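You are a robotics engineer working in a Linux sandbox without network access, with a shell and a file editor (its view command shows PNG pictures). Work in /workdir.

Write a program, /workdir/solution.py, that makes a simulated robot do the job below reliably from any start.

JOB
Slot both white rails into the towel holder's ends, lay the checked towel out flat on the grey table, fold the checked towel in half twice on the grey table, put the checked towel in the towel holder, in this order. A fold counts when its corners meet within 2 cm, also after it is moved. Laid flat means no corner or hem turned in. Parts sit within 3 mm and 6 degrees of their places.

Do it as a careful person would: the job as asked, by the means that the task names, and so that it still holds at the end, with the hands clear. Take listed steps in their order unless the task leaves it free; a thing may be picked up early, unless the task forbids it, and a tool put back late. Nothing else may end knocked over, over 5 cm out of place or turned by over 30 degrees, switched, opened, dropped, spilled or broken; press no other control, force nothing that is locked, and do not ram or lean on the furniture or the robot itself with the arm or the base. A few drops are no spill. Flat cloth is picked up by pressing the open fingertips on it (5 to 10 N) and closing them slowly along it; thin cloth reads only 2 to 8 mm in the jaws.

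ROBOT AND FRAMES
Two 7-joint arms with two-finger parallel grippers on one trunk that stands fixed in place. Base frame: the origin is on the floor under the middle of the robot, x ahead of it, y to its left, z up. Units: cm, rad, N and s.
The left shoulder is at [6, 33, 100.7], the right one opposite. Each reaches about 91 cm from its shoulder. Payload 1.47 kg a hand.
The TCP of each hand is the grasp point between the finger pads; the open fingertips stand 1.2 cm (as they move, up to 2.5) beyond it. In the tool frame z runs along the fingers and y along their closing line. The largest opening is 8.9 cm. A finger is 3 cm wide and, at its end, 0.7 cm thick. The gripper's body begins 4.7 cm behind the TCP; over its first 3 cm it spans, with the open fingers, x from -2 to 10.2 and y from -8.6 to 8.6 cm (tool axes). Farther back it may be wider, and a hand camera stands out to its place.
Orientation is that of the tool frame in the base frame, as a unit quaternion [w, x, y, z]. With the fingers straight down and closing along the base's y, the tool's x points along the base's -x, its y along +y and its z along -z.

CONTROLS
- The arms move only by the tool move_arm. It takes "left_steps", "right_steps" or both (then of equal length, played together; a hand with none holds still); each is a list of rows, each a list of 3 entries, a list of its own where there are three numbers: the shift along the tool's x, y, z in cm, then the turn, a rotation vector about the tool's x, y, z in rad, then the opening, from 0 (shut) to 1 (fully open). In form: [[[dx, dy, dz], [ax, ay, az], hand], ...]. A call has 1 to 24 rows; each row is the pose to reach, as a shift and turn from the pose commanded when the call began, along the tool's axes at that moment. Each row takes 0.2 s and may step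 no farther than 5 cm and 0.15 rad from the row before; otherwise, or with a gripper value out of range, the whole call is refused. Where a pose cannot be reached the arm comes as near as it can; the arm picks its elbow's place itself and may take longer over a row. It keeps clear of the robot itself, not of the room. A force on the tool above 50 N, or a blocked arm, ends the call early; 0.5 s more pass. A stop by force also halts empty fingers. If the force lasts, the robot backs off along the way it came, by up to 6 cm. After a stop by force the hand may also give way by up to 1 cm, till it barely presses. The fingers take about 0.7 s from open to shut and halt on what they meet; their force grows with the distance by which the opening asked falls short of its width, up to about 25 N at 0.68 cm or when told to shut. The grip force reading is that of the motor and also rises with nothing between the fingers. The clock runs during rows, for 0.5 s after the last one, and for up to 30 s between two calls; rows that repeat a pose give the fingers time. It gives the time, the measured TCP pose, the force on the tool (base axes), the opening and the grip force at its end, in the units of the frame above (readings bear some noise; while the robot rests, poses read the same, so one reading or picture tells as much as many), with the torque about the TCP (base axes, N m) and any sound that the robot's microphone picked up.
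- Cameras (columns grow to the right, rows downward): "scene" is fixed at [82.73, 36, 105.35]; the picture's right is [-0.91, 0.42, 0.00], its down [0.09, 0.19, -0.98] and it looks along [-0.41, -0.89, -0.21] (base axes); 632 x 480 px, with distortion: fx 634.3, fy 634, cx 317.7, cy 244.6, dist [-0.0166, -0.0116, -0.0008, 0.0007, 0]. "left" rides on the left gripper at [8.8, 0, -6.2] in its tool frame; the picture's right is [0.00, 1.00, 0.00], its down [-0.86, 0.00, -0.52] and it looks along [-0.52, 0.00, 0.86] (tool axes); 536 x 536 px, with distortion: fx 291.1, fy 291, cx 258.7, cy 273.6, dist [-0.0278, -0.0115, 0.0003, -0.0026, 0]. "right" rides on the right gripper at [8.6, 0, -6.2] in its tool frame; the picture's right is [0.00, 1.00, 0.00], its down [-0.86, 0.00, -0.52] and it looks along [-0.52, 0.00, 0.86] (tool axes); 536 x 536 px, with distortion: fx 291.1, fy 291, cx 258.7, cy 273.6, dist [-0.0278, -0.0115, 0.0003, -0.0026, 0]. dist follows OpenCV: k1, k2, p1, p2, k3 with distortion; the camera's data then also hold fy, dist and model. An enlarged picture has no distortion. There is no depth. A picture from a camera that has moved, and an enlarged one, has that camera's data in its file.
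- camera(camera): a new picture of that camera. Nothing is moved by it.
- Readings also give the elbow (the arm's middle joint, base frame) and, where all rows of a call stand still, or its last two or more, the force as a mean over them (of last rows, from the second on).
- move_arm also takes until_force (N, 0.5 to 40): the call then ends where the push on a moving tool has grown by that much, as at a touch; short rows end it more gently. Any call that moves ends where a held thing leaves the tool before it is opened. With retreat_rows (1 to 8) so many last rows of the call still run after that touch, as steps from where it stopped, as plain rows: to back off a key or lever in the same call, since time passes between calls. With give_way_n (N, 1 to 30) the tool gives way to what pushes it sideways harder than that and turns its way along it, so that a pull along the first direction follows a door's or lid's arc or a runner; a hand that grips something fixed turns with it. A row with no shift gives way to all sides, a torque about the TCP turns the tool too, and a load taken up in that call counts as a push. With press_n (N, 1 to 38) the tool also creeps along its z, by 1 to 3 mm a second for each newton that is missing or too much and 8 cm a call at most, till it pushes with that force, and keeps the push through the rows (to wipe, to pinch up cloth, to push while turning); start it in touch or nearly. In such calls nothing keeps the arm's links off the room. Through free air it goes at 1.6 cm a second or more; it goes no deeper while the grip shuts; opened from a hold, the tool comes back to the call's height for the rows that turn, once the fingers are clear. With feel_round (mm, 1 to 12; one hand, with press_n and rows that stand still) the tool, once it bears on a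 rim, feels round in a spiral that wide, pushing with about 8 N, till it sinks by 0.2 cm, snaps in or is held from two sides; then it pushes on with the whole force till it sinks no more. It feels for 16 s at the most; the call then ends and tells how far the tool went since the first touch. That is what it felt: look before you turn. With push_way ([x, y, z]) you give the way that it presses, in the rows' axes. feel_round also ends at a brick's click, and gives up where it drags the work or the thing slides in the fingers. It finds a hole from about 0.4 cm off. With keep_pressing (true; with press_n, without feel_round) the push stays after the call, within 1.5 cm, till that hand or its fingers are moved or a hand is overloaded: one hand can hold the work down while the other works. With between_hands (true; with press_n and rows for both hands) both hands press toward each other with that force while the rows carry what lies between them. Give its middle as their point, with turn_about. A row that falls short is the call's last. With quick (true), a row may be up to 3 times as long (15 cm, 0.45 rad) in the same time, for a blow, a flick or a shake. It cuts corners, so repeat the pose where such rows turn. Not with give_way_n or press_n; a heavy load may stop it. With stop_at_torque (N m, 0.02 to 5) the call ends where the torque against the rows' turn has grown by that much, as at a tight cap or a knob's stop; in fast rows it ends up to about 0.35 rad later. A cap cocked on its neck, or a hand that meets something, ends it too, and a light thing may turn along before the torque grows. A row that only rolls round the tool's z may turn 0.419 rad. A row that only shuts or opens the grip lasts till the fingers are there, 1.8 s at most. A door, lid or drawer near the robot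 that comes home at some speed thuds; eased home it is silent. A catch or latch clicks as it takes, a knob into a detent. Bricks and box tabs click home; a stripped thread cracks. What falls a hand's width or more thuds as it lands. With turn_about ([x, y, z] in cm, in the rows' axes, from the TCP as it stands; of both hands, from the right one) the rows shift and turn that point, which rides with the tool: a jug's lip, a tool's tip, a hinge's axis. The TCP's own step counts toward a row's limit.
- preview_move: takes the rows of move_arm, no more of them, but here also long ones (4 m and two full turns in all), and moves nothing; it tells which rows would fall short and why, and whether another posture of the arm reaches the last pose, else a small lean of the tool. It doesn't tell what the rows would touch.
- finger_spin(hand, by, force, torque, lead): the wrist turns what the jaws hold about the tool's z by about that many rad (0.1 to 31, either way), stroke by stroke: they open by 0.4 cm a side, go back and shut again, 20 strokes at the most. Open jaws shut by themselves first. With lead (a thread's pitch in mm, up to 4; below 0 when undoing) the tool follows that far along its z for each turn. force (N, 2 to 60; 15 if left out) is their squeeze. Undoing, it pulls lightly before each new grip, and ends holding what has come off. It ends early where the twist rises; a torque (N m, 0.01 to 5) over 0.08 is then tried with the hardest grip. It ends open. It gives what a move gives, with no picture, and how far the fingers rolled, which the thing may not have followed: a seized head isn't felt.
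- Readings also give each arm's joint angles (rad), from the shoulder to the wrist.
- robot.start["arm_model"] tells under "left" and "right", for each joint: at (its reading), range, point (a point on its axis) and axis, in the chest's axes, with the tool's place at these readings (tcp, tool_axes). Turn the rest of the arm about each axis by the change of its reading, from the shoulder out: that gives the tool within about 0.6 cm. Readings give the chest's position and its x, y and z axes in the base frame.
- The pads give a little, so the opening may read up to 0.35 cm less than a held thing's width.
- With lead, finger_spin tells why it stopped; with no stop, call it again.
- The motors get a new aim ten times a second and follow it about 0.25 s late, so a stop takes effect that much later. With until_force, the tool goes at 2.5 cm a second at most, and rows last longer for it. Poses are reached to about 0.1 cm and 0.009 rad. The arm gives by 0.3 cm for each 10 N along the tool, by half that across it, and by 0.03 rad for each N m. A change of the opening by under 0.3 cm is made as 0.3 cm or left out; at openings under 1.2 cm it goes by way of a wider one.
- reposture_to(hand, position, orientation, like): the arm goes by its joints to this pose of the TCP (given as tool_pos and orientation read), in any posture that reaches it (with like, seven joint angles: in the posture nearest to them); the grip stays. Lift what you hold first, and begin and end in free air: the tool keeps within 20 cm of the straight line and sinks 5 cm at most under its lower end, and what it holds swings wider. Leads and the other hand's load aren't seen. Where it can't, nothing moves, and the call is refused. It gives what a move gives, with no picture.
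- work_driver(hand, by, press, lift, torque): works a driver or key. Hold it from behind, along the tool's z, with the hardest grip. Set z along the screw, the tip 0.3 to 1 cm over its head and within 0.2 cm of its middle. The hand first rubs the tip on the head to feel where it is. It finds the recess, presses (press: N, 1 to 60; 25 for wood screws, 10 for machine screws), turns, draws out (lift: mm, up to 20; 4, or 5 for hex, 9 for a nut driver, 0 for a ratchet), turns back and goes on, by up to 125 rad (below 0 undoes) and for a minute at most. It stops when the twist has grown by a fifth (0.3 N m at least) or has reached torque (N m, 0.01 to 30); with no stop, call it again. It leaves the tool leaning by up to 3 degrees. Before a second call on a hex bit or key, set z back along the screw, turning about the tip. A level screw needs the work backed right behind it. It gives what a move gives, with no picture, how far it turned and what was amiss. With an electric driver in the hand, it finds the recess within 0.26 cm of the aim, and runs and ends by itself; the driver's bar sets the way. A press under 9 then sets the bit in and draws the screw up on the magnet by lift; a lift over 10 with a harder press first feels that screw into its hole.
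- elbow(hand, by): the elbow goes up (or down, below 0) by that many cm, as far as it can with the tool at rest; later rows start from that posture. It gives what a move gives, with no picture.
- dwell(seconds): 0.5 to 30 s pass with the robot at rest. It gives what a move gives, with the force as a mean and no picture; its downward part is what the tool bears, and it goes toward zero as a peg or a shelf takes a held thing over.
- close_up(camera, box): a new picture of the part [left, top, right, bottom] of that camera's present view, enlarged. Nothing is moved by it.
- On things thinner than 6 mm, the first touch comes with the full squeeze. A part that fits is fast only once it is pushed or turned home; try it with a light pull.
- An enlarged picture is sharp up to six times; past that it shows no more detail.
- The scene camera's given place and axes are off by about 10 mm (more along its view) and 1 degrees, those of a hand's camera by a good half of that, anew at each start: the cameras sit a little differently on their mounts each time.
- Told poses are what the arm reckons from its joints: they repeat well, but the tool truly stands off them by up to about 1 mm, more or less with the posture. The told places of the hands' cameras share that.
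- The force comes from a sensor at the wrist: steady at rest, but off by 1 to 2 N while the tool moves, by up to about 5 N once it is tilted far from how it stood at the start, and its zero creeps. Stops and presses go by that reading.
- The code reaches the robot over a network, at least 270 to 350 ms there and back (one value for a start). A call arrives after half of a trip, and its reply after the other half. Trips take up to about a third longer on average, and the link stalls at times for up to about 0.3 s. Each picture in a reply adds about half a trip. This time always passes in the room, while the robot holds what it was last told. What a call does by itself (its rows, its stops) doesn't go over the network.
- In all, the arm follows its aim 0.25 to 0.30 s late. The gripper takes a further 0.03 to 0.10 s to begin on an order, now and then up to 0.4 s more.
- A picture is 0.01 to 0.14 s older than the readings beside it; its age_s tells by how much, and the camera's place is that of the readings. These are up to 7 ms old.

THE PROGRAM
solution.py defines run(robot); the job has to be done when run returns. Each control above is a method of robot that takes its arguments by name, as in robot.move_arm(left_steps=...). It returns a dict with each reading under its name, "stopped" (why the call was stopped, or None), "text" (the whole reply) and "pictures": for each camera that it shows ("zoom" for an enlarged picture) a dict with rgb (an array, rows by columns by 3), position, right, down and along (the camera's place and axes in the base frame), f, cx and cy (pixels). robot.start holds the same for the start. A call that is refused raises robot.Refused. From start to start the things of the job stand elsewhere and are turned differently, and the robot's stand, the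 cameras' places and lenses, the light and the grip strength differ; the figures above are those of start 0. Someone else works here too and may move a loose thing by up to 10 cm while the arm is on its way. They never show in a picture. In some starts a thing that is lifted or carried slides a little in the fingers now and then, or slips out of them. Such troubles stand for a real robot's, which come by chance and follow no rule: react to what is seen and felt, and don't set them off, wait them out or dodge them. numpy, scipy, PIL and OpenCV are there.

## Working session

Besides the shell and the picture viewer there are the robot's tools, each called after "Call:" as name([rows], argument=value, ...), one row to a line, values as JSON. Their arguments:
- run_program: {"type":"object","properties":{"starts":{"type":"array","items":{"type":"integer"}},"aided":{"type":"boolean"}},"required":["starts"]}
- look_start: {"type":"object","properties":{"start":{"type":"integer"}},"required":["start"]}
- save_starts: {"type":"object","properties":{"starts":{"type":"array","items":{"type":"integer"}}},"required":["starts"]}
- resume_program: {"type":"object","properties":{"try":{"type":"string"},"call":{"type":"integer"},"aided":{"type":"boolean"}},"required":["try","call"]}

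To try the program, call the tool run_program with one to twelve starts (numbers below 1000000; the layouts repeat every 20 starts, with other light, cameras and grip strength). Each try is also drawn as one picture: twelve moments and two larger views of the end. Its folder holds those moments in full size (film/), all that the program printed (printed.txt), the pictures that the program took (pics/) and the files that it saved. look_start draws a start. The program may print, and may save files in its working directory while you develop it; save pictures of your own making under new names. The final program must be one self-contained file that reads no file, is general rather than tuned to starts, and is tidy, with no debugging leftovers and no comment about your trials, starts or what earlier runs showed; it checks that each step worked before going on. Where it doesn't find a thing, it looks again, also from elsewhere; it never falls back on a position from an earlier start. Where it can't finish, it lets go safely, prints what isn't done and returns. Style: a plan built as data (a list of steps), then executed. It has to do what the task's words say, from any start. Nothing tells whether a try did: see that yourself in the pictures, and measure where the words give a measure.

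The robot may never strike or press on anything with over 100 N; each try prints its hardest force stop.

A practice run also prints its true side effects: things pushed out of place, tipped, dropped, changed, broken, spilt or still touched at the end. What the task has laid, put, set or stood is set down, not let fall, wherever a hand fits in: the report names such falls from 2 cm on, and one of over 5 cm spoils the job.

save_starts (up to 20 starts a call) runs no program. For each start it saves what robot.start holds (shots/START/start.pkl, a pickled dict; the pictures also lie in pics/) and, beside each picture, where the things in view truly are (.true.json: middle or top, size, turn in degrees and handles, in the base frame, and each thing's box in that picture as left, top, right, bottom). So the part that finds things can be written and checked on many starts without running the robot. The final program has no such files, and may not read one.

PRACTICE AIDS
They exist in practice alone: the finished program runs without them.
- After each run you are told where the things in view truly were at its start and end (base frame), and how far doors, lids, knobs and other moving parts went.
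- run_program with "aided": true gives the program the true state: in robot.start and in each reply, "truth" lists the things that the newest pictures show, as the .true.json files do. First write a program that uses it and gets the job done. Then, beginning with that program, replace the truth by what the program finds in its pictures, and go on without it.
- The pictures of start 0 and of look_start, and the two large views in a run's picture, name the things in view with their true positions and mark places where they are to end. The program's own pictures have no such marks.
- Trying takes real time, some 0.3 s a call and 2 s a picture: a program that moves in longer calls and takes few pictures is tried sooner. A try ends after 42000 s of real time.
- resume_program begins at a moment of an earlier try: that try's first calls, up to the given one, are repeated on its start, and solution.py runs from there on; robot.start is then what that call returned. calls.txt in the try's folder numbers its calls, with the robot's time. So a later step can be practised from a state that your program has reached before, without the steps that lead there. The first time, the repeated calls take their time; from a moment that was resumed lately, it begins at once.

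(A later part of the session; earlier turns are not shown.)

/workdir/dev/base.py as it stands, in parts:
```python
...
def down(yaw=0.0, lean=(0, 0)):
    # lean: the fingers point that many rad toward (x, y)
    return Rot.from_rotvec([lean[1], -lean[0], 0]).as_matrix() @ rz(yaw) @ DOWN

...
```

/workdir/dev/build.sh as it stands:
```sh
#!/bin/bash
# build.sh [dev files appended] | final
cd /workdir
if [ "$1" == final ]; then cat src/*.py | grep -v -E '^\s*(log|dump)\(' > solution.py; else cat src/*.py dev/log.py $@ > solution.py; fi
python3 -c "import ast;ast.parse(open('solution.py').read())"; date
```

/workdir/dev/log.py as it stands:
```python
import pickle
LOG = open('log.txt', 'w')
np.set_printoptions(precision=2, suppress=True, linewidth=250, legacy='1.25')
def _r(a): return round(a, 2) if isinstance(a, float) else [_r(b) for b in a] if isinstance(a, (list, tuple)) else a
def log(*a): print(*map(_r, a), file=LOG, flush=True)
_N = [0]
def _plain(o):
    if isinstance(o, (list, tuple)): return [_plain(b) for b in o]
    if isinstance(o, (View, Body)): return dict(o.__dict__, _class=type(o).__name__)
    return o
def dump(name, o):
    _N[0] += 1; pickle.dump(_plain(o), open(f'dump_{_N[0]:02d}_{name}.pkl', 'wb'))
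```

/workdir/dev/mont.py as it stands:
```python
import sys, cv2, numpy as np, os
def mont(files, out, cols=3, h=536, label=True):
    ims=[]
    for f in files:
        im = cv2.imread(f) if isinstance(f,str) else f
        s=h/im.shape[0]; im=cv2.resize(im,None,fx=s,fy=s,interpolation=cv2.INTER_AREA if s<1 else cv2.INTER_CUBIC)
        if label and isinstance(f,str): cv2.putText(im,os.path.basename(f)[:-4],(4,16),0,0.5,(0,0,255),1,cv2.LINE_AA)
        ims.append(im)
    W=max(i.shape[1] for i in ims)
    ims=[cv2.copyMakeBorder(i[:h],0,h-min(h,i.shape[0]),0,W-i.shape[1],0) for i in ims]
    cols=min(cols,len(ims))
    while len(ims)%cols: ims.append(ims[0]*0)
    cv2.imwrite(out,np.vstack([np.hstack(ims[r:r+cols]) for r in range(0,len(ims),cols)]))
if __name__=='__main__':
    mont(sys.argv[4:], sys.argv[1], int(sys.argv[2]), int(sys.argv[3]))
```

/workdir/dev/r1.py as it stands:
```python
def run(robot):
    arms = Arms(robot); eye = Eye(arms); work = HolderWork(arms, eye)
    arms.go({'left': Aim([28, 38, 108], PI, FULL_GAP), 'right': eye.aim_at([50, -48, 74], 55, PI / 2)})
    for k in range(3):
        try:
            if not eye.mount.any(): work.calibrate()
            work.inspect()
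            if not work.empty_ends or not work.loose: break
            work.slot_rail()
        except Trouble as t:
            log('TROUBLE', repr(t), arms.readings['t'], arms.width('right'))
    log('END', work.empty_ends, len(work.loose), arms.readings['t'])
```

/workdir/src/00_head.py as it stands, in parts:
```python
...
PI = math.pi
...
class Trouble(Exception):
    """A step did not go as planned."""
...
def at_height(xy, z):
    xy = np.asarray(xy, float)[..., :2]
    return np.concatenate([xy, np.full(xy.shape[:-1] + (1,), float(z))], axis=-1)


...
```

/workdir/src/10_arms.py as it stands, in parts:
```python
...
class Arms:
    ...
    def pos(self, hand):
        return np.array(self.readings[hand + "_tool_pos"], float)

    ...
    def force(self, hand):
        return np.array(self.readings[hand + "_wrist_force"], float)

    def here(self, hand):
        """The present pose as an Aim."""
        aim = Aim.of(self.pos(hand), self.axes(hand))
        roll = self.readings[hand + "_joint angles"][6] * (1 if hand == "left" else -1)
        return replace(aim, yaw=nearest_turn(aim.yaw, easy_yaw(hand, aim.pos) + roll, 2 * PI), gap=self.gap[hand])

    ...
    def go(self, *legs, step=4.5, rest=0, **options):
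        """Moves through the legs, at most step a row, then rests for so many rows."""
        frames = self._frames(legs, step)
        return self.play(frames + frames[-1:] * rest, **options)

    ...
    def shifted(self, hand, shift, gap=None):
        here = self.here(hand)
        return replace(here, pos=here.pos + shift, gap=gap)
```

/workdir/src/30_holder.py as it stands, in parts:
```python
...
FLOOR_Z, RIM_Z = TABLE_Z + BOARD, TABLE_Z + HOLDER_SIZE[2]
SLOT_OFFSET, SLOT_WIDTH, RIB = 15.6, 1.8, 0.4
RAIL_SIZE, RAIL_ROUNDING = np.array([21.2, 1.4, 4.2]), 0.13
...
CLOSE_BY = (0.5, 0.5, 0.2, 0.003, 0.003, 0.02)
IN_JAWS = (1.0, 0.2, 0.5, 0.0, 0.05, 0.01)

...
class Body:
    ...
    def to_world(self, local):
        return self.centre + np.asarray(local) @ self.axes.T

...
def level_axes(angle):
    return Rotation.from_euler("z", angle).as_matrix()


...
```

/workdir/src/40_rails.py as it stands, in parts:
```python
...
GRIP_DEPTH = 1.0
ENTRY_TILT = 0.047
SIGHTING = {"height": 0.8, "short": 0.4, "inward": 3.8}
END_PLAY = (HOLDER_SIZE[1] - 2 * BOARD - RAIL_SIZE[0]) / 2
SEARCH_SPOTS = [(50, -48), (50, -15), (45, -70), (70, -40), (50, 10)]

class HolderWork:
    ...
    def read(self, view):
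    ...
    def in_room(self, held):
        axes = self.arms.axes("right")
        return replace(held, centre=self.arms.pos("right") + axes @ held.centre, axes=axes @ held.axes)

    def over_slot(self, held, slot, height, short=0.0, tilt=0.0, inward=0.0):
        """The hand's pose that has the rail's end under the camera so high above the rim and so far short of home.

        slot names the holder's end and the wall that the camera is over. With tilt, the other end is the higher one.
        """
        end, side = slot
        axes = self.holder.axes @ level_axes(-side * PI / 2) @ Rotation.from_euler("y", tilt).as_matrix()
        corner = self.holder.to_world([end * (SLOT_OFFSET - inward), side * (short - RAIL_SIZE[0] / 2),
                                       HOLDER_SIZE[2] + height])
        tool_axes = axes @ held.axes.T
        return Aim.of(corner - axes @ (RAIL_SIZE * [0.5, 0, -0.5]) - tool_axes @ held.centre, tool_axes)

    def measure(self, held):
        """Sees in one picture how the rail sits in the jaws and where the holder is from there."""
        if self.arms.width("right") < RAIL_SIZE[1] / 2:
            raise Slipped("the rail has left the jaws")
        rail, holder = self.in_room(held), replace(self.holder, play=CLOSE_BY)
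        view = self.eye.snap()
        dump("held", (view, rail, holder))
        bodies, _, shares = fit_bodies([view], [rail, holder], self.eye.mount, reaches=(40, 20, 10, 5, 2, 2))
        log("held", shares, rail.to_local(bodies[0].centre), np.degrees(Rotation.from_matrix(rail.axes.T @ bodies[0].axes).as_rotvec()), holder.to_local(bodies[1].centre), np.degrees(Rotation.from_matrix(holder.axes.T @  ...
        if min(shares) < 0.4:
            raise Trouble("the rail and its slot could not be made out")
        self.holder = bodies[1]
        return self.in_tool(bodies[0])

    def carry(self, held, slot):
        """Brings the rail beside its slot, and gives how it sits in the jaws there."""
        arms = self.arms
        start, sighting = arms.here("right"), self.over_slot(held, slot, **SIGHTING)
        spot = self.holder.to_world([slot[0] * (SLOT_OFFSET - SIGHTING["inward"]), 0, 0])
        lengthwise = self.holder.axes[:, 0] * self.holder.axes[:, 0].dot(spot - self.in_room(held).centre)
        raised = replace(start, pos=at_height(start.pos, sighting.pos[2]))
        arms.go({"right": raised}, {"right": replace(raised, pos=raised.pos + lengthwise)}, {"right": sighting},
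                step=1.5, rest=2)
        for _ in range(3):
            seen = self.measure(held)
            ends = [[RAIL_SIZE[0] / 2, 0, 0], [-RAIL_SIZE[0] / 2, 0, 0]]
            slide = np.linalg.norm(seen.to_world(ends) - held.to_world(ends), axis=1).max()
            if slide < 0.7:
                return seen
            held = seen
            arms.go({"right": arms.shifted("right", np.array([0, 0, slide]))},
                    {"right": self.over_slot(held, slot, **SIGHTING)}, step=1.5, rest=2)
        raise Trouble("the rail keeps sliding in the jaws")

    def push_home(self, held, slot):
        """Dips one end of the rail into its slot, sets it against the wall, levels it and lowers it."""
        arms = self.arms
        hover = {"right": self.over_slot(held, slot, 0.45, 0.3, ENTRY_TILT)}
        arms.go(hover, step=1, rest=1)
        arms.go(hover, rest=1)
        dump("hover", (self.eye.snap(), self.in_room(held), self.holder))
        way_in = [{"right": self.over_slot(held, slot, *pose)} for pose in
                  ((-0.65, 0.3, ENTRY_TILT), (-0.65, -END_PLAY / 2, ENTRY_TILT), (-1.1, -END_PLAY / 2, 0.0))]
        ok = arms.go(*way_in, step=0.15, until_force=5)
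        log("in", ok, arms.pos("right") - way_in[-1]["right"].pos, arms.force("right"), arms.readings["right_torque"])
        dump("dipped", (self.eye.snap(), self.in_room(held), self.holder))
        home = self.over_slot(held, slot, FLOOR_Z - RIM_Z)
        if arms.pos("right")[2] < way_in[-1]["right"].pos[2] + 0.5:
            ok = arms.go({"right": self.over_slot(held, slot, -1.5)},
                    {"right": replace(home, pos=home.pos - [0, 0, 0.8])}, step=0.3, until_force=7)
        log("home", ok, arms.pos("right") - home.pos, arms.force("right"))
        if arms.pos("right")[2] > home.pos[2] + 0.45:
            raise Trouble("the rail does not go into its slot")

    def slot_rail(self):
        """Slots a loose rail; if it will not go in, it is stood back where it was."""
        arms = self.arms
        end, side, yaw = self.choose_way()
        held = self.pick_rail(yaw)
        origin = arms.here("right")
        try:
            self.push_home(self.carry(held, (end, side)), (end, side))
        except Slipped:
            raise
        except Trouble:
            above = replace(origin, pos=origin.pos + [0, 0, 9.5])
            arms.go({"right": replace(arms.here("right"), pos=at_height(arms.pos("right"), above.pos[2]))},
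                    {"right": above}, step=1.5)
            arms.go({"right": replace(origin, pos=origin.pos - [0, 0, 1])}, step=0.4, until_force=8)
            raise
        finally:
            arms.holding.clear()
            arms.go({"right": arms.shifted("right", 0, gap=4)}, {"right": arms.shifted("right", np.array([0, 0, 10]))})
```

View /workdir/start0/pics/000_scene.png

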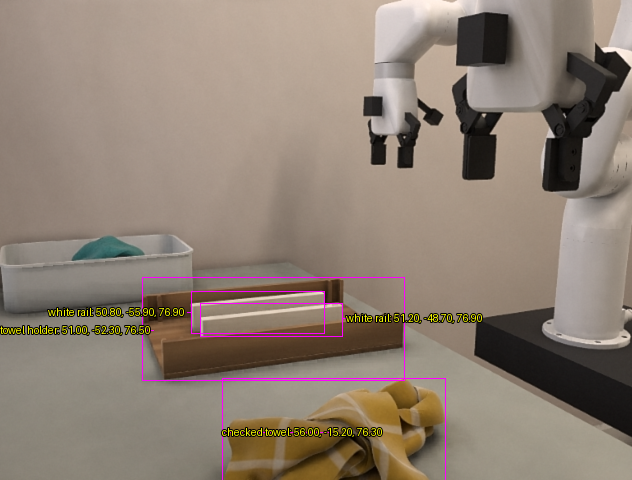

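```bash
cd /workdir; python3 - <<'E'
import re
p='src/30_holder.py'; s=open(p).read()
s=s.replace("IN_JAWS = (1.0, 0.2, 0.5, 0.0, 0.05, 0.01)","IN_JAWS = (1.0, 0.2, 0.5, 0.0, 0.05, 0.0)")
open(p,'w').write(s)
p='src/40_rails.py'; s=open(p).read()
s=s.replace('''ENTRY_TILT = 0.047
''','''ENTRY_TILT = 0.047
ENTRY_SWINGS = (0.0, 0.009, -0.009)
CARRY_CLEARANCE = 2.0
''')
s=s.replace('''    def over_slot(self, held, slot, height, short=0.0, tilt=0.0, inward=0.0):
        """The hand's pose that has the rail's end under the camera so high above the rim and so far short of home.

        slot names the holder's end and the wall that the camera is over. With tilt, the other end is the higher one.
        """
        end, side = slot
        axes = self.holder.axes @ level_axes(-side * PI / 2) @ Rotation.from_euler("y", tilt).as_matrix()
''','''    def over_slot(self, held, slot, height, short=0.0, tilt=0.0, inward=0.0, swing=0.0):
        """The hand's pose that has the rail's end under the camera so high above the rim and so far short of home.

        slot names the holder's end and the wall that the camera is over. tilt raises the rail's other end and
        swing moves it aside.
        """
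        end, side = slot
        axes = self.holder.axes @ level_axes(swing - side * PI / 2) @ Rotation.from_euler("y", tilt).as_matrix()
''')
s=s.replace('''        raised = replace(start, pos=at_height(start.pos, sighting.pos[2]))
        arms.go({"right": raised}, {"right": replace(raised, pos=raised.pos + lengthwise)}, {"right": sighting},
                step=1.5, rest=2)
''','''        above = self.over_slot(held, slot, **dict(SIGHTING, height=CARRY_CLEARANCE))
        raised = replace(start, pos=at_height(start.pos, above.pos[2]))
        arms.go({"right": raised}, {"right": replace(raised, pos=raised.pos + lengthwise)}, {"right": above},
                {"right": sighting}, step=1.5, rest=2)
''')
a=s.index("    def push_home"); b=s.index("    def slot_rail")
s=s[:a]+'''    def push_home(self, held, slot, swing):
        """Dips one end of the rail into its slot, sets it against the wall, levels it and lowers it.

        Tells whether it went all the way down.
        """
        arms = self.arms

        def pose(*arguments):
            return {"right": self.over_slot(held, slot, *arguments, swing=swing)}

        arms.go(pose(0.45, 0.3, ENTRY_TILT), step=1, rest=1)
        arms.go(pose(0.45, 0.3, ENTRY_TILT), rest=1)
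        levelled, home = pose(-1.1, -END_PLAY / 2), pose(FLOOR_Z - RIM_Z)
        arms.go(pose(-0.65, 0.3, ENTRY_TILT), pose(-0.65, -END_PLAY / 2, ENTRY_TILT), levelled, step=0.15, until_force=5)
        log("in", swing, arms.pos("right") - levelled["right"].pos, arms.force("right"), arms.readings["right_torque"])
        if arms.pos("right")[2] < levelled["right"].pos[2] + 0.5:
            arms.go(pose(-1.5), pose(FLOOR_Z - RIM_Z - 0.8), step=0.3, until_force=7)
        log("home", arms.pos("right") - home["right"].pos, arms.force("right"))
        return arms.pos("right")[2] < home["right"].pos[2] + 0.45

    def insert(self, held, slot):
        """Tries the rail in its slot, each time measured afresh and swung a little differently."""
        for swing in ENTRY_SWINGS:
            held = self.sight(held, slot)
            if self.push_home(held, slot, swing):
                return
            self.arms.go({"right": replace(self.arms.here("right"), pos=at_height(
                self.arms.pos("right"), self.over_slot(held, slot, CARRY_CLEARANCE).pos[2]))}, step=0.7)
        raise Trouble("the rail does not go into its slot")

'''+s[b:]
a=s.index("    def carry"); b=s.index("    def push_home")
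s=s[:a]+'''    def carry(self, held, slot):
        """Lifts the rail clear of the holder's rim and brings it beside its slot."""
        start, above = self.arms.here("right"), self.over_slot(held, slot, **dict(SIGHTING, height=CARRY_CLEARANCE))
        spot = self.holder.to_world([slot[0] * (SLOT_OFFSET - SIGHTING["inward"]), 0, 0])
        lengthwise = self.holder.axes[:, 0] * self.holder.axes[:, 0].dot(spot - self.in_room(held).centre)
        raised = replace(start, pos=at_height(start.pos, above.pos[2]))
        self.arms.go({"right": raised}, {"right": replace(raised, pos=raised.pos + lengthwise)}, {"right": above},
                     step=1.5)

    def sight(self, held, slot):
        """Holds the rail just over the rim beside its slot, and gives how it sits in the jaws there."""
        arms, ends = self.arms, [[RAIL_SIZE[0] / 2, 0, 0], [-RAIL_SIZE[0] / 2, 0, 0]]
        for _ in range(3):
            arms.go({"right": self.over_slot(held, slot, **SIGHTING)}, step=1.5, rest=2)
            seen = self.measure(held)
            slide = np.linalg.norm(seen.to_world(ends) - held.to_world(ends), axis=1).max()
            if slide < 0.7:
                return seen
            held = seen
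            arms.go({"right": arms.shifted("right", np.array([0, 0, slide]))})
        raise Trouble("the rail keeps sliding in the jaws")

'''+s[b:]
s=s.replace('''            self.push_home(self.carry(held, (end, side)), (end, side))
''','''            self.carry(held, (end, side))
            self.insert(held, (end, side))
''')
s=s.replace('''        dump("held", (view, rail, holder))\n''','')
open(p,'w').write(s)
E
sed -i 's/for k in range(3):/for k in range(6):/' dev/r1.py; bash dev/build.sh dev/r1.py
```

```text
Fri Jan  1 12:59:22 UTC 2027
```

Call:
run_program(starts=[22,23,44,2,36,37], aided=true)

```text
start 22: the program ran to its end; ended at 127 s after 55 calls; force stops 0; side effects: none; picture: runs/030_start22/film.png
truly, at the start (base frame, cm): towel holder middle [44.4, -49.7, 76.5], turned 161.0 degrees; white rail middle [47.8, -50.8, 76.9], turned -109.0 degrees; white rail middle [40.9, -48.6, 76.9], turned -109.0 degrees; checked towel middle [51.0, -15.1, 76.3], its own corners [[41.2, -16.8, 74.1], [47.9, -24.6, 74.9], [64.2, -6.7, 74.1], [45.2, -18.6, 78.7]], 18% lying open; grey table top [63.5, -28.0, 74.0], turned 90.0 degrees; towel holder top [44.4, -49.7, 74.8], turned 161.0 degrees; laundry tub middle [73.4, 18.7, 78.2], turned -100.0 degrees
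truly, at the end (base frame, cm): towel holder middle [44.4, -49.7, 76.5], turned 161.0 degrees; white rail middle [49.4, -35.0, 76.9], turned -19.0 degrees; white rail middle [39.5, -64.5, 76.9], turned -19.0 degrees; checked towel middle [51.0, -15.1, 76.3], its own corners [[41.2, -16.8, 74.1], [47.9, -24.6, 74.9], [64.2, -6.7, 74.1], [45.2, -18.6, 78.7]], 18% lying open; grey table top [63.5, -28.0, 74.0], turned 90.0 degrees; towel holder top [44.4, -49.7, 74.8], turned 161.0 degrees

start 23: the program ran to its end; ended at 145 s after 65 calls; force stops 0; side effects: none; picture: runs/030_start23/film.png
truly, at the start (base frame, cm): towel holder middle [49.5, -47.7, 76.5], turned 12.0 degrees; white rail middle [46.0, -48.4, 76.9], turned 102.0 degrees; white rail middle [53.0, -46.9, 76.9], turned 102.0 degrees; checked towel middle [46.0, -10.1, 76.3], its own corners [[36.2, -11.8, 74.1], [42.9, -19.6, 74.9], [59.2, -1.7, 74.1], [40.2, -13.6, 78.7]], 18% lying open; grey table top [58.5, -23.0, 74.0], turned 90.0 degrees; towel holder top [49.5, -47.7, 74.8], turned 12.0 degrees
truly, at the end (base frame, cm): towel holder middle [49.5, -47.5, 76.5], turned 12.0 degrees; white rail middle [52.8, -62.7, 76.9], turned -168.0 degrees; white rail middle [46.3, -32.3, 76.9], turned -168.0 degrees; checked towel middle [46.0, -10.1, 76.3], its own corners [[36.2, -11.8, 74.1], [42.9, -19.6, 74.9], [59.2, -1.7, 74.1], [40.2, -13.6, 78.7]], 18% lying open; grey table top [58.5, -23.0, 74.0], turned 90.0 degrees; towel holder top [49.5, -47.5, 74.8], turned 12.0 degrees; laundry tub middle [49.3, 24.9, 78.2], turned -104.0 degrees

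start 44: the program ran to its end; ended at 106 s after 47 calls; force stops 0; side effects: none; picture: runs/030_start44/film.png
truly, at the start (base frame, cm): towel holder middle [43.1, -46.6, 76.5], turned 74.0 degrees; white rail middle [42.1, -50.1, 76.9], turned 164.0 degrees; white rail middle [44.1, -43.2, 76.9], turned 164.0 degrees; checked towel middle [46.0, -5.2, 76.3], its own corners [[36.2, -6.8, 74.1], [42.9, -14.6, 74.9], [59.2, 3.3, 74.1], [40.2, -8.6, 78.7]], 18% lying open; grey table top [58.5, -18.0, 74.0], turned 90.0 degrees; towel holder top [43.1, -46.6, 74.8], turned 74.0 degrees
truly, at the end (base frame, cm): towel holder middle [43.2, -46.6, 76.5], turned 74.0 degrees; white rail middle [28.3, -42.3, 76.9], turned 74.0 degrees; white rail middle [58.2, -50.7, 76.9], turned 74.0 degrees; checked towel middle [46.0, -5.2, 76.3], its own corners [[36.2, -6.8, 74.1], [42.9, -14.6, 74.9], [59.2, 3.3, 74.1], [40.2, -8.6, 78.7]], 18% lying open; grey table top [58.5, -18.0, 74.0], turned 90.0 degrees; towel holder top [43.2, -46.6, 74.8], turned 74.0 degrees

start 2: the program ran to its end; ended at 291 s after 147 calls; force stops 0; side effects: none; picture: runs/030_start2/film.png
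truly, at the start (base frame, cm): towel holder middle [44.4, -49.7, 76.5], turned 161.0 degrees; white rail middle [47.8, -50.8, 76.9], turned -109.0 degrees; white rail middle [40.9, -48.6, 76.9], turned -109.0 degrees; checked towel middle [51.0, -15.1, 76.3], its own corners [[41.2, -16.8, 74.1], [47.9, -24.6, 74.9], [64.2, -6.7, 74.1], [45.2, -18.6, 78.7]], 18% lying open; grey table top [63.5, -28.0, 74.0], turned 90.0 degrees; towel holder top [44.4, -49.7, 74.8], turned 161.0 degrees; laundry tub middle [73.4, 18.7, 78.2], turned -100.0 degrees
truly, at the end (base frame, cm): towel holder middle [44.7, -50.5, 76.5], turned 162.0 degrees; white rail middle [49.6, -35.7, 76.9], turned -18.0 degrees; white rail middle [41.0, -61.3, 79.0], turned -25.0 degrees; checked towel middle [51.0, -15.1, 76.3], its own corners [[41.2, -16.8, 74.1], [47.9, -24.6, 74.9], [64.2, -6.7, 74.1], [45.2, -18.6, 78.7]], 18% lying open; grey table top [63.5, -28.0, 74.0], turned 90.0 degrees; towel holder top [44.7, -50.5, 74.8], turned 162.0 degrees; teal t-shirt middle [65.6, -86.8, 77.6], its own corners (two of the hem, then the upper outer ends) [[67.0, -95.0, 74.6], [65.2, -88.1, 74.5], [76.0, -82.1, 74.5], [58.2, -92.5, 74.5]], the middle of its top edge [68.1, -79.0, 75.0], 19% lying open; laundry tub middle [66.5, -87.6, 78.2], turned -90.0 degrees

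start 36: the program ran to its end; ended at 112 s after 55 calls; force stops 0; side effects: none; picture: runs/030_start36/film.png
truly, at the start (base frame, cm): towel holder middle [44.7, -53.3, 76.5], turned 93.0 degrees; white rail middle [44.9, -56.9, 76.9], turned -177.0 degrees; white rail middle [44.5, -49.7, 76.9], turned -177.0 degrees; checked towel middle [46.0, -15.2, 76.3], its own corners [[36.2, -16.8, 74.1], [42.9, -24.6, 74.9], [59.2, -6.7, 74.1], [40.2, -18.6, 78.7]], 18% lying open; grey table top [58.5, -28.0, 74.0], turned 90.0 degrees; towel holder top [44.7, -53.3, 74.8], turned 93.0 degrees
truly, at the end (base frame, cm): towel holder middle [44.8, -53.3, 76.5], turned 93.0 degrees; white rail middle [29.2, -54.1, 76.9], turned 93.0 degrees; white rail middle [59.7, -57.9, 78.4], turned 95.0 degrees; checked towel middle [46.0, -15.2, 76.3], its own corners [[36.2, -16.8, 74.1], [42.9, -24.6, 74.9], [59.2, -6.7, 74.1], [40.2, -18.6, 78.7]], 18% lying open; grey table top [58.5, -28.0, 74.0], turned 90.0 degrees; towel holder top [44.8, -53.3, 74.8], turned 93.0 degrees

start 37: the program ran to its end; ended at 101 s after 47 calls; force stops 0; side effects: none; picture: runs/030_start37/film.png
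truly, at the start (base frame, cm): towel holder middle [52.0, -41.1, 76.5], turned 90.0 degrees; white rail middle [52.0, -44.7, 76.9], turned -180.0 degrees; white rail middle [51.9, -37.5, 76.9], turned -180.0 degrees; checked towel middle [46.0, -5.1, 76.3], its own corners [[36.2, -6.8, 74.1], [42.9, -14.6, 74.9], [59.2, 3.3, 74.1], [40.2, -8.6, 78.7]], 18% lying open; grey table top [58.5, -18.0, 74.0], turned 90.0 degrees; towel holder top [52.0, -41.1, 74.8], turned 90.0 degrees; laundry tub middle [52.3, 28.8, 78.2], turned -66.0 degrees
truly, at the end (base frame, cm): towel holder middle [52.0, -41.1, 76.5], turned 90.0 degrees; white rail middle [36.5, -41.2, 76.9], turned 90.0 degrees; white rail middle [67.6, -41.0, 76.9], turned 91.0 degrees; checked towel middle [46.0, -5.1, 76.3], its own corners [[36.2, -6.8, 74.1], [42.9, -14.6, 74.9], [59.2, 3.3, 74.1], [40.2, -8.6, 78.7]], 18% lying open; grey table top [58.5, -18.0, 74.0], turned 90.0 degrees; towel holder top [52.0, -41.1, 74.8], turned 90.0 degrees; laundry tub middle [52.3, 28.8, 78.2], turned -66.0 degrees
```

```bash
cd /workdir/runs; for s in 36 2; do echo == $s; cut -c1-200 030_start$s/log.txt; done
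```

```text
== 36
calibrated [-0.    0.    0.01 -0.23 -0.21  0.91] [0.99, 0.83, 0.96] [ 44.79 -53.47  74.  ] 2.82
  end 1 0.19 0.54617906 0.4907216 0.16 [-0.1 -0.1  0. ] 0.69
  end -1 0.0 0.48075944 0.4907216 0.02 [0.26 0.01 0.  ] -2.13
inspect [0.99, 0.88, 0.62] [ 44.79 -53.45  74.  ] [array([ 0.06, -3.61,  2.9 ]), array([0.06, 3.6 , 2.9 ])]
near [1.0, 1.0, 1.0] [-0.08 -0.    0.  ] [ 0.03 -0.02  0.  ]
held [0.93, 0.95] [0.01 0.04 0.09] [ 0.   -0.22  0.  ] [0.09 0.14 0.31] [-0.38 -0.37  0.28]
in 0.0 [ 0.03  0.01 -0.02] [-0.2  0.  -0.6] [-0.03, -0.02, 0.0]
home [ 0.02  0.01 -0.13] [-0.1  0.4  0.5]
  end 1 0.44 0.54482937 0.47796088 0.16 [-0.1  -0.12  0.  ] 0.76
  end -1 1.0 0.7833949 0.47796088 0.83 [ 0.03 -0.13  0.  ] 0.16
inspect [0.79, 0.57] [ 44.84 -53.46  74.  ] [array([0.07, 3.6 , 2.9 ])]
near [0.99, 0.56] [-0.08 -0.02  0.  ] [-0.01  0.01  0.  ]
TROUBLE Slipped('stopped in row 15 (right hand): the held thing left the tool; the commanded pose is now the measured one') 81.4 4.01
  end 1 0.44 0.5308221 0.46369275 0.12 [ 0.3  -0.04  0.  ] -2.32
  end -1 1.0 0.77412534 0.46369275 0.88 [ 0.04 -0.11  0.  ] 0.1
inspect [0.78, 0.36] [ 44.88 -53.44  74.  ] [array([3.56, 3.7 , 2.9 ])]
near [0.59, 0.94] [0.01 0.04 0.  ] [ 1.98 -0.    0.  ]
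held [0.69, 0.91] [0.94 0.1  0.14] [ 0.    0.38 -0.  ] [-0.13  0.12  0.14] [ 0.14 -0.06 -0.03]
held [0.66, 0.92] [-0.01 -0.   -0.02] [-0.   -0.29 -0.  ] [ 0.04 -0.   -0.05] [-0.19  0.21 -0.05]
TROUBLE Slipped('stopped in row 5 (right hand): the held thing left the tool; the commanded pose is now the measured one') 108.6 4.01
  end 1 0.84 0.8213293 0.4726373 0.24 [-1.46  1.03  0.  ] 6.09
  end -1 1.0 0.7840951 0.4726373 0.81 [ 0.04 -0.13  0.  ] 0.12
inspect [0.64] [ 44.87 -53.47  74.  ] []
END [1] 0 111.7
== 2
calibrated [ 0.   -0.01 -0.01 -0.44 -0.26 -0.13] [0.98, 1.0, 1.0] [ 44.38 -49.76  74.  ] 71.38
  end 1 0.23 0.49519756 0.44702947 0.14 [ 0.03 -0.04  0.  ] 0.09
  end -1 0.0 0.44930398 0.44702947 0.1 [0.01 0.09 0.  ] -0.02
inspect [0.96, 0.99, 1.0] [ 44.36 -49.74  74.  ] [array([ 0.01, -3.62,  2.9 ]), array([0.02, 3.59, 2.9 ])]
near [1.0, 1.0, 0.99] [-0.01 -0.    0.  ] [-0.02 -0.02  0.  ]
held [0.89, 0.97] [ 0.07 -0.01  0.03] [ 0.   -0.26  0.  ] [-0.06  0.03 -0.1 ] [-0.03 -0.25  0.02]
in 0.0 [ 0.03  0.05 -0.02] [-0.2  0.2 -0.7] [-0.04, -0.06, 0.0]
home [-0.    0.01  0.07] [-0.3  0.5  1.1]
  end 1 0.95 0.58080083 0.45522648 0.93 [ 0.01 -0.04  0.  ] 0.12
  end -1 0.0 0.45260426 0.45522648 0.12 [0.02 0.11 0.  ] -0.06
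inspect [0.78, 0.96] [ 44.4  -49.78  74.  ] [array([0.04, 3.59, 2.9 ])]
near [1.0, 0.83] [ 0.03 -0.01  0.  ] [-1.76  0.03  0.  ]
TROUBLE Slipped('stopped in row 1 (right hand): the held thing left the tool; the commanded pose is now the measured one') 86.8 3.99
  end 1 0.95 0.5547181 0.44328338 0.95 [ 0.01 -0.05  0.  ] 0.13
  end -1 0.16 0.4405808 0.44328338 0.12 [-0.17 -0.29  0.  ] 0.52
inspect [0.77, 0.76] [ 44.41 -49.78  74.  ] [array([-12.7 ,   0.46,   2.9 ])]
near [0.59, 0.94] [ 0.01 -0.82  0.  ] [0.04 0.06 0.  ]
TROUBLE Slipped('stopped in row 7 (right hand): the held thing left the tool; the commanded pose is now the measured one') 102.5 3.99
  end 1 0.93 0.55720854 0.4490918 0.88 [ 0.02 -0.04  0.  ] 0.14
  end -1 0.18 0.44995886 0.4490918 0.08 [-0.17 -0.33  0.  ] 0.49
inspect [0.77, 0.65] [ 44.43 -49.77  74.  ] [array([-12.53,   0.37,   2.9 ])]
near [0.59, 0.95] [ 0.04 -0.59  0.  ] [0.   0.07 0.  ]
held [0.61, 0.91] [-0.49 -0.01  1.67] [0.   4.93 0.  ] [ 0.02  0.07 -0.01] [-0.18  0.05  0.05]
held [1.0, 0.98] [ 0.24 -0.04  0.55] [0.   6.68 0.  ] [0.02 0.03 0.11] [ 0.27  0.12 -0.01]
held [1.0, 0.98] [-0.    0.04 -0.03] [0.   0.05 0.  ] [-0.04 -0.02 -0.18] [-0.1  -0.13 -0.08]
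in 0.0 [ 0.04 -0.06 -0.02] [-0.2 -0.1 -0.7] [0.06, -0.05, 0.03]
home [-0.03  0.05  1.08] [-0.7  0.2  0.7]
held [1.0, 0.98] [ 0.04  0.09 -0.  ] [ 0.   -0.02 -0.  ] [-0.05 -0.01  0.06] [ 0.03 -0.05 -0.01]
in 0.01 [ 0.02 -0.02  0.11] [0.1 0.1 2.1] [0.07, 0.23, 0.04]
home [-0.11  0.05  2.14] [-0.2  0.3  1.5]
held [1.0, 1.0] [ 0.24 -0.1   0.65] [0.   7.55 0.  ] [-0.25 -0.08  0.  ] [-0.01 -0.05  0.01]
held [1.0, 1.0] [0.03 0.02 0.08] [ 0.    0.16 -0.  ] [-0.11 -0.08 -0.27] [-0.41 -0.38  0.02]
in -0.01 [ 0.   -0.05  0.05] [-0.8 -0.1  0.7] [0.0, -0.02, 0.26]
home [-0.05  0.02  1.82] [-1.5  0.1  1.3]
TROUBLE Trouble('the rail does not go into its slot') 179.9 3.99
  end 1 0.96 0.56384206 0.45039457 0.91 [ 0.01 -0.02  0.  ] -0.11
  end -1 0.0 0.44563523 0.45039457 0.1 [0.03 0.06 0.  ] -0.11
inspect [0.77, 0.62] [ 44.5  -50.22  74.  ] [array([-12.24,   0.  ,   2.9 ])]
near [0.58, 0.94] [ 0.03 -0.58  0.  ] [0.02 0.04 0.  ]
held [0.57, 1.0] [-0.39  0.02  1.79] [-0.    6.22  0.  ] [ 0.05  0.05 -0.04] [-0.15  0.17  0.04]
held [1.0, 1.0] [ 0.18 -0.01  0.37] [-0.    5.27 -0.  ] [0.02 0.01 0.09] [0.25 0.02 0.03]
held [1.0, 0.98] [-0.06  0.04 -0.55] [ 0.   -1.31  0.  ] [ 0.01 -0.02 -0.09] [-0.13  0.04 -0.11]
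TROUBLE Trouble('the rail keeps sliding in the jaws') 214.0 3.99
  end 1 0.93 0.57469225 0.4641703 0.91 [ 0.02 -0.01  0.  ] -0.04
  end -1 0.0 0.4539034 0.4641703 0.1 [0.02 0.03 0.  ] -0.07
inspect [0.77, 0.63] [ 44.55 -50.23  74.  ] [array([-12.39,  -0.02,   2.9 ])]
near [0.59, 0.93] [ 0.07 -0.63  0.  ] [0.03 0.09 0.  ]
held [0.61, 0.92] [-0.48 -0.03  1.57] [-0.    4.24 -0.  ] [ 0.04  0.12 -0.02] [-0.17  0.09  0.1 ]
held [1.0, 0.99] [ 0.26 -0.05  0.58] [ 0.   7.2 -0. ] [-0.02 -0.02 -0.06] [-0.06  0.03 -0.03]
held [1.0, 1.0] [-0.02  0.01 -0.04] [ 0.    0.05 -0.  ] [ 0.02  0.01 -0.01] [ 0.1   0.04 -0.09]
in 0.0 [ 0.03  0.   -0.03] [-0.8  0.2 -0.4] [-0.06, -0.13, 0.03]
home [-0.1  -0.02  0.99] [-0.6 -0.2  1. ]
held [1.0, 0.98] [0.01 0.05 0.01] [-0.   -0.11  0.  ] [-0.   -0.    0.08] [ 0.01  0.06 -0.15]
in 0.01 [-0.06  0.04 -0.08] [-1.2  0.5 -0.4] [-0.01, -0.18, -0.05]
home [-0.   -0.01  0.94] [-1.3  0.2  1.5]
held [1.0, 1.0] [-0.01 -0.04 -0.02] [0.   0.14 0.  ] [-0.11 -0.   -0.06] [-0.04  0.01  0.1 ]
in -0.01 [-0.    0.05  0.02] [0.2 0.  1.6] [0.06, 0.15, -0.01]
home [-0.1   0.08  1.81] [-0.8  0.2 -0.1]
TROUBLE Trouble('the rail does not go into its slot') 290.7 3.96
END [-1] 1 290.7
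```

```bash
cd /workdir; ls runs/030_start36/pics/*.png | tail -8; ls runs/030_start2/pics/*.png | sed -n 10,20p; grep -n "left the tool\|camera" runs/030_start36/calls.txt | cut -c1-150 | tail -12; grep -n "left the tool\|camera" runs/030_start2/calls.txt | cut -c1-150 | sed -n 9,16p
```

```text
runs/030_start36/pics/030_right.png
runs/030_start36/pics/039_right.png
runs/030_start36/pics/042_right.png
runs/030_start36/pics/051_right.png
runs/030_start36/pics/054_right.png
runs/030_start36/pics/062_right.png
runs/030_start36/pics/065_right.png
runs/030_start36/pics/070_right.png
runs/030_start2/pics/019_right.png
runs/030_start2/pics/022_right.png
runs/030_start2/pics/031_right.png
runs/030_start2/pics/041_right.png
runs/030_start2/pics/044_right.png
runs/030_start2/pics/054_right.png
runs/030_start2/pics/057_right.png
runs/030_start2/pics/066_right.png
runs/030_start2/pics/068_right.png
runs/030_start2/pics/076_right.png
runs/030_start2/pics/079_right.png
11:11 21.5 s camera
13:13 25.0 s camera
15:15 31.0 s camera
17:17 35.1 s camera
24:24 49.3 s camera
31:31 65.9 s camera
33:33 69.7 s camera
40:40 83.9 s camera
42:42 88.0 s camera
48:48 101.0 s camera
51:51 104.4 s camera
55:55 112.0 s camera
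24:24 51.4 s camera
31:31 67.0 s camera
33:33 72.2 s camera
41:41 88.9 s camera
43:43 93.0 s camera
50:50 104.8 s camera
52:52 108.7 s camera
58:58 118.3 s camera
```

```bash
cd /workdir; python3 dev/mont.py tmp/m.png 3 480 runs/030_start36/pics/{051,054,070}_right.png runs/030_start2/pics/{054,057,076}_right.png
```

```text
(no output)
```

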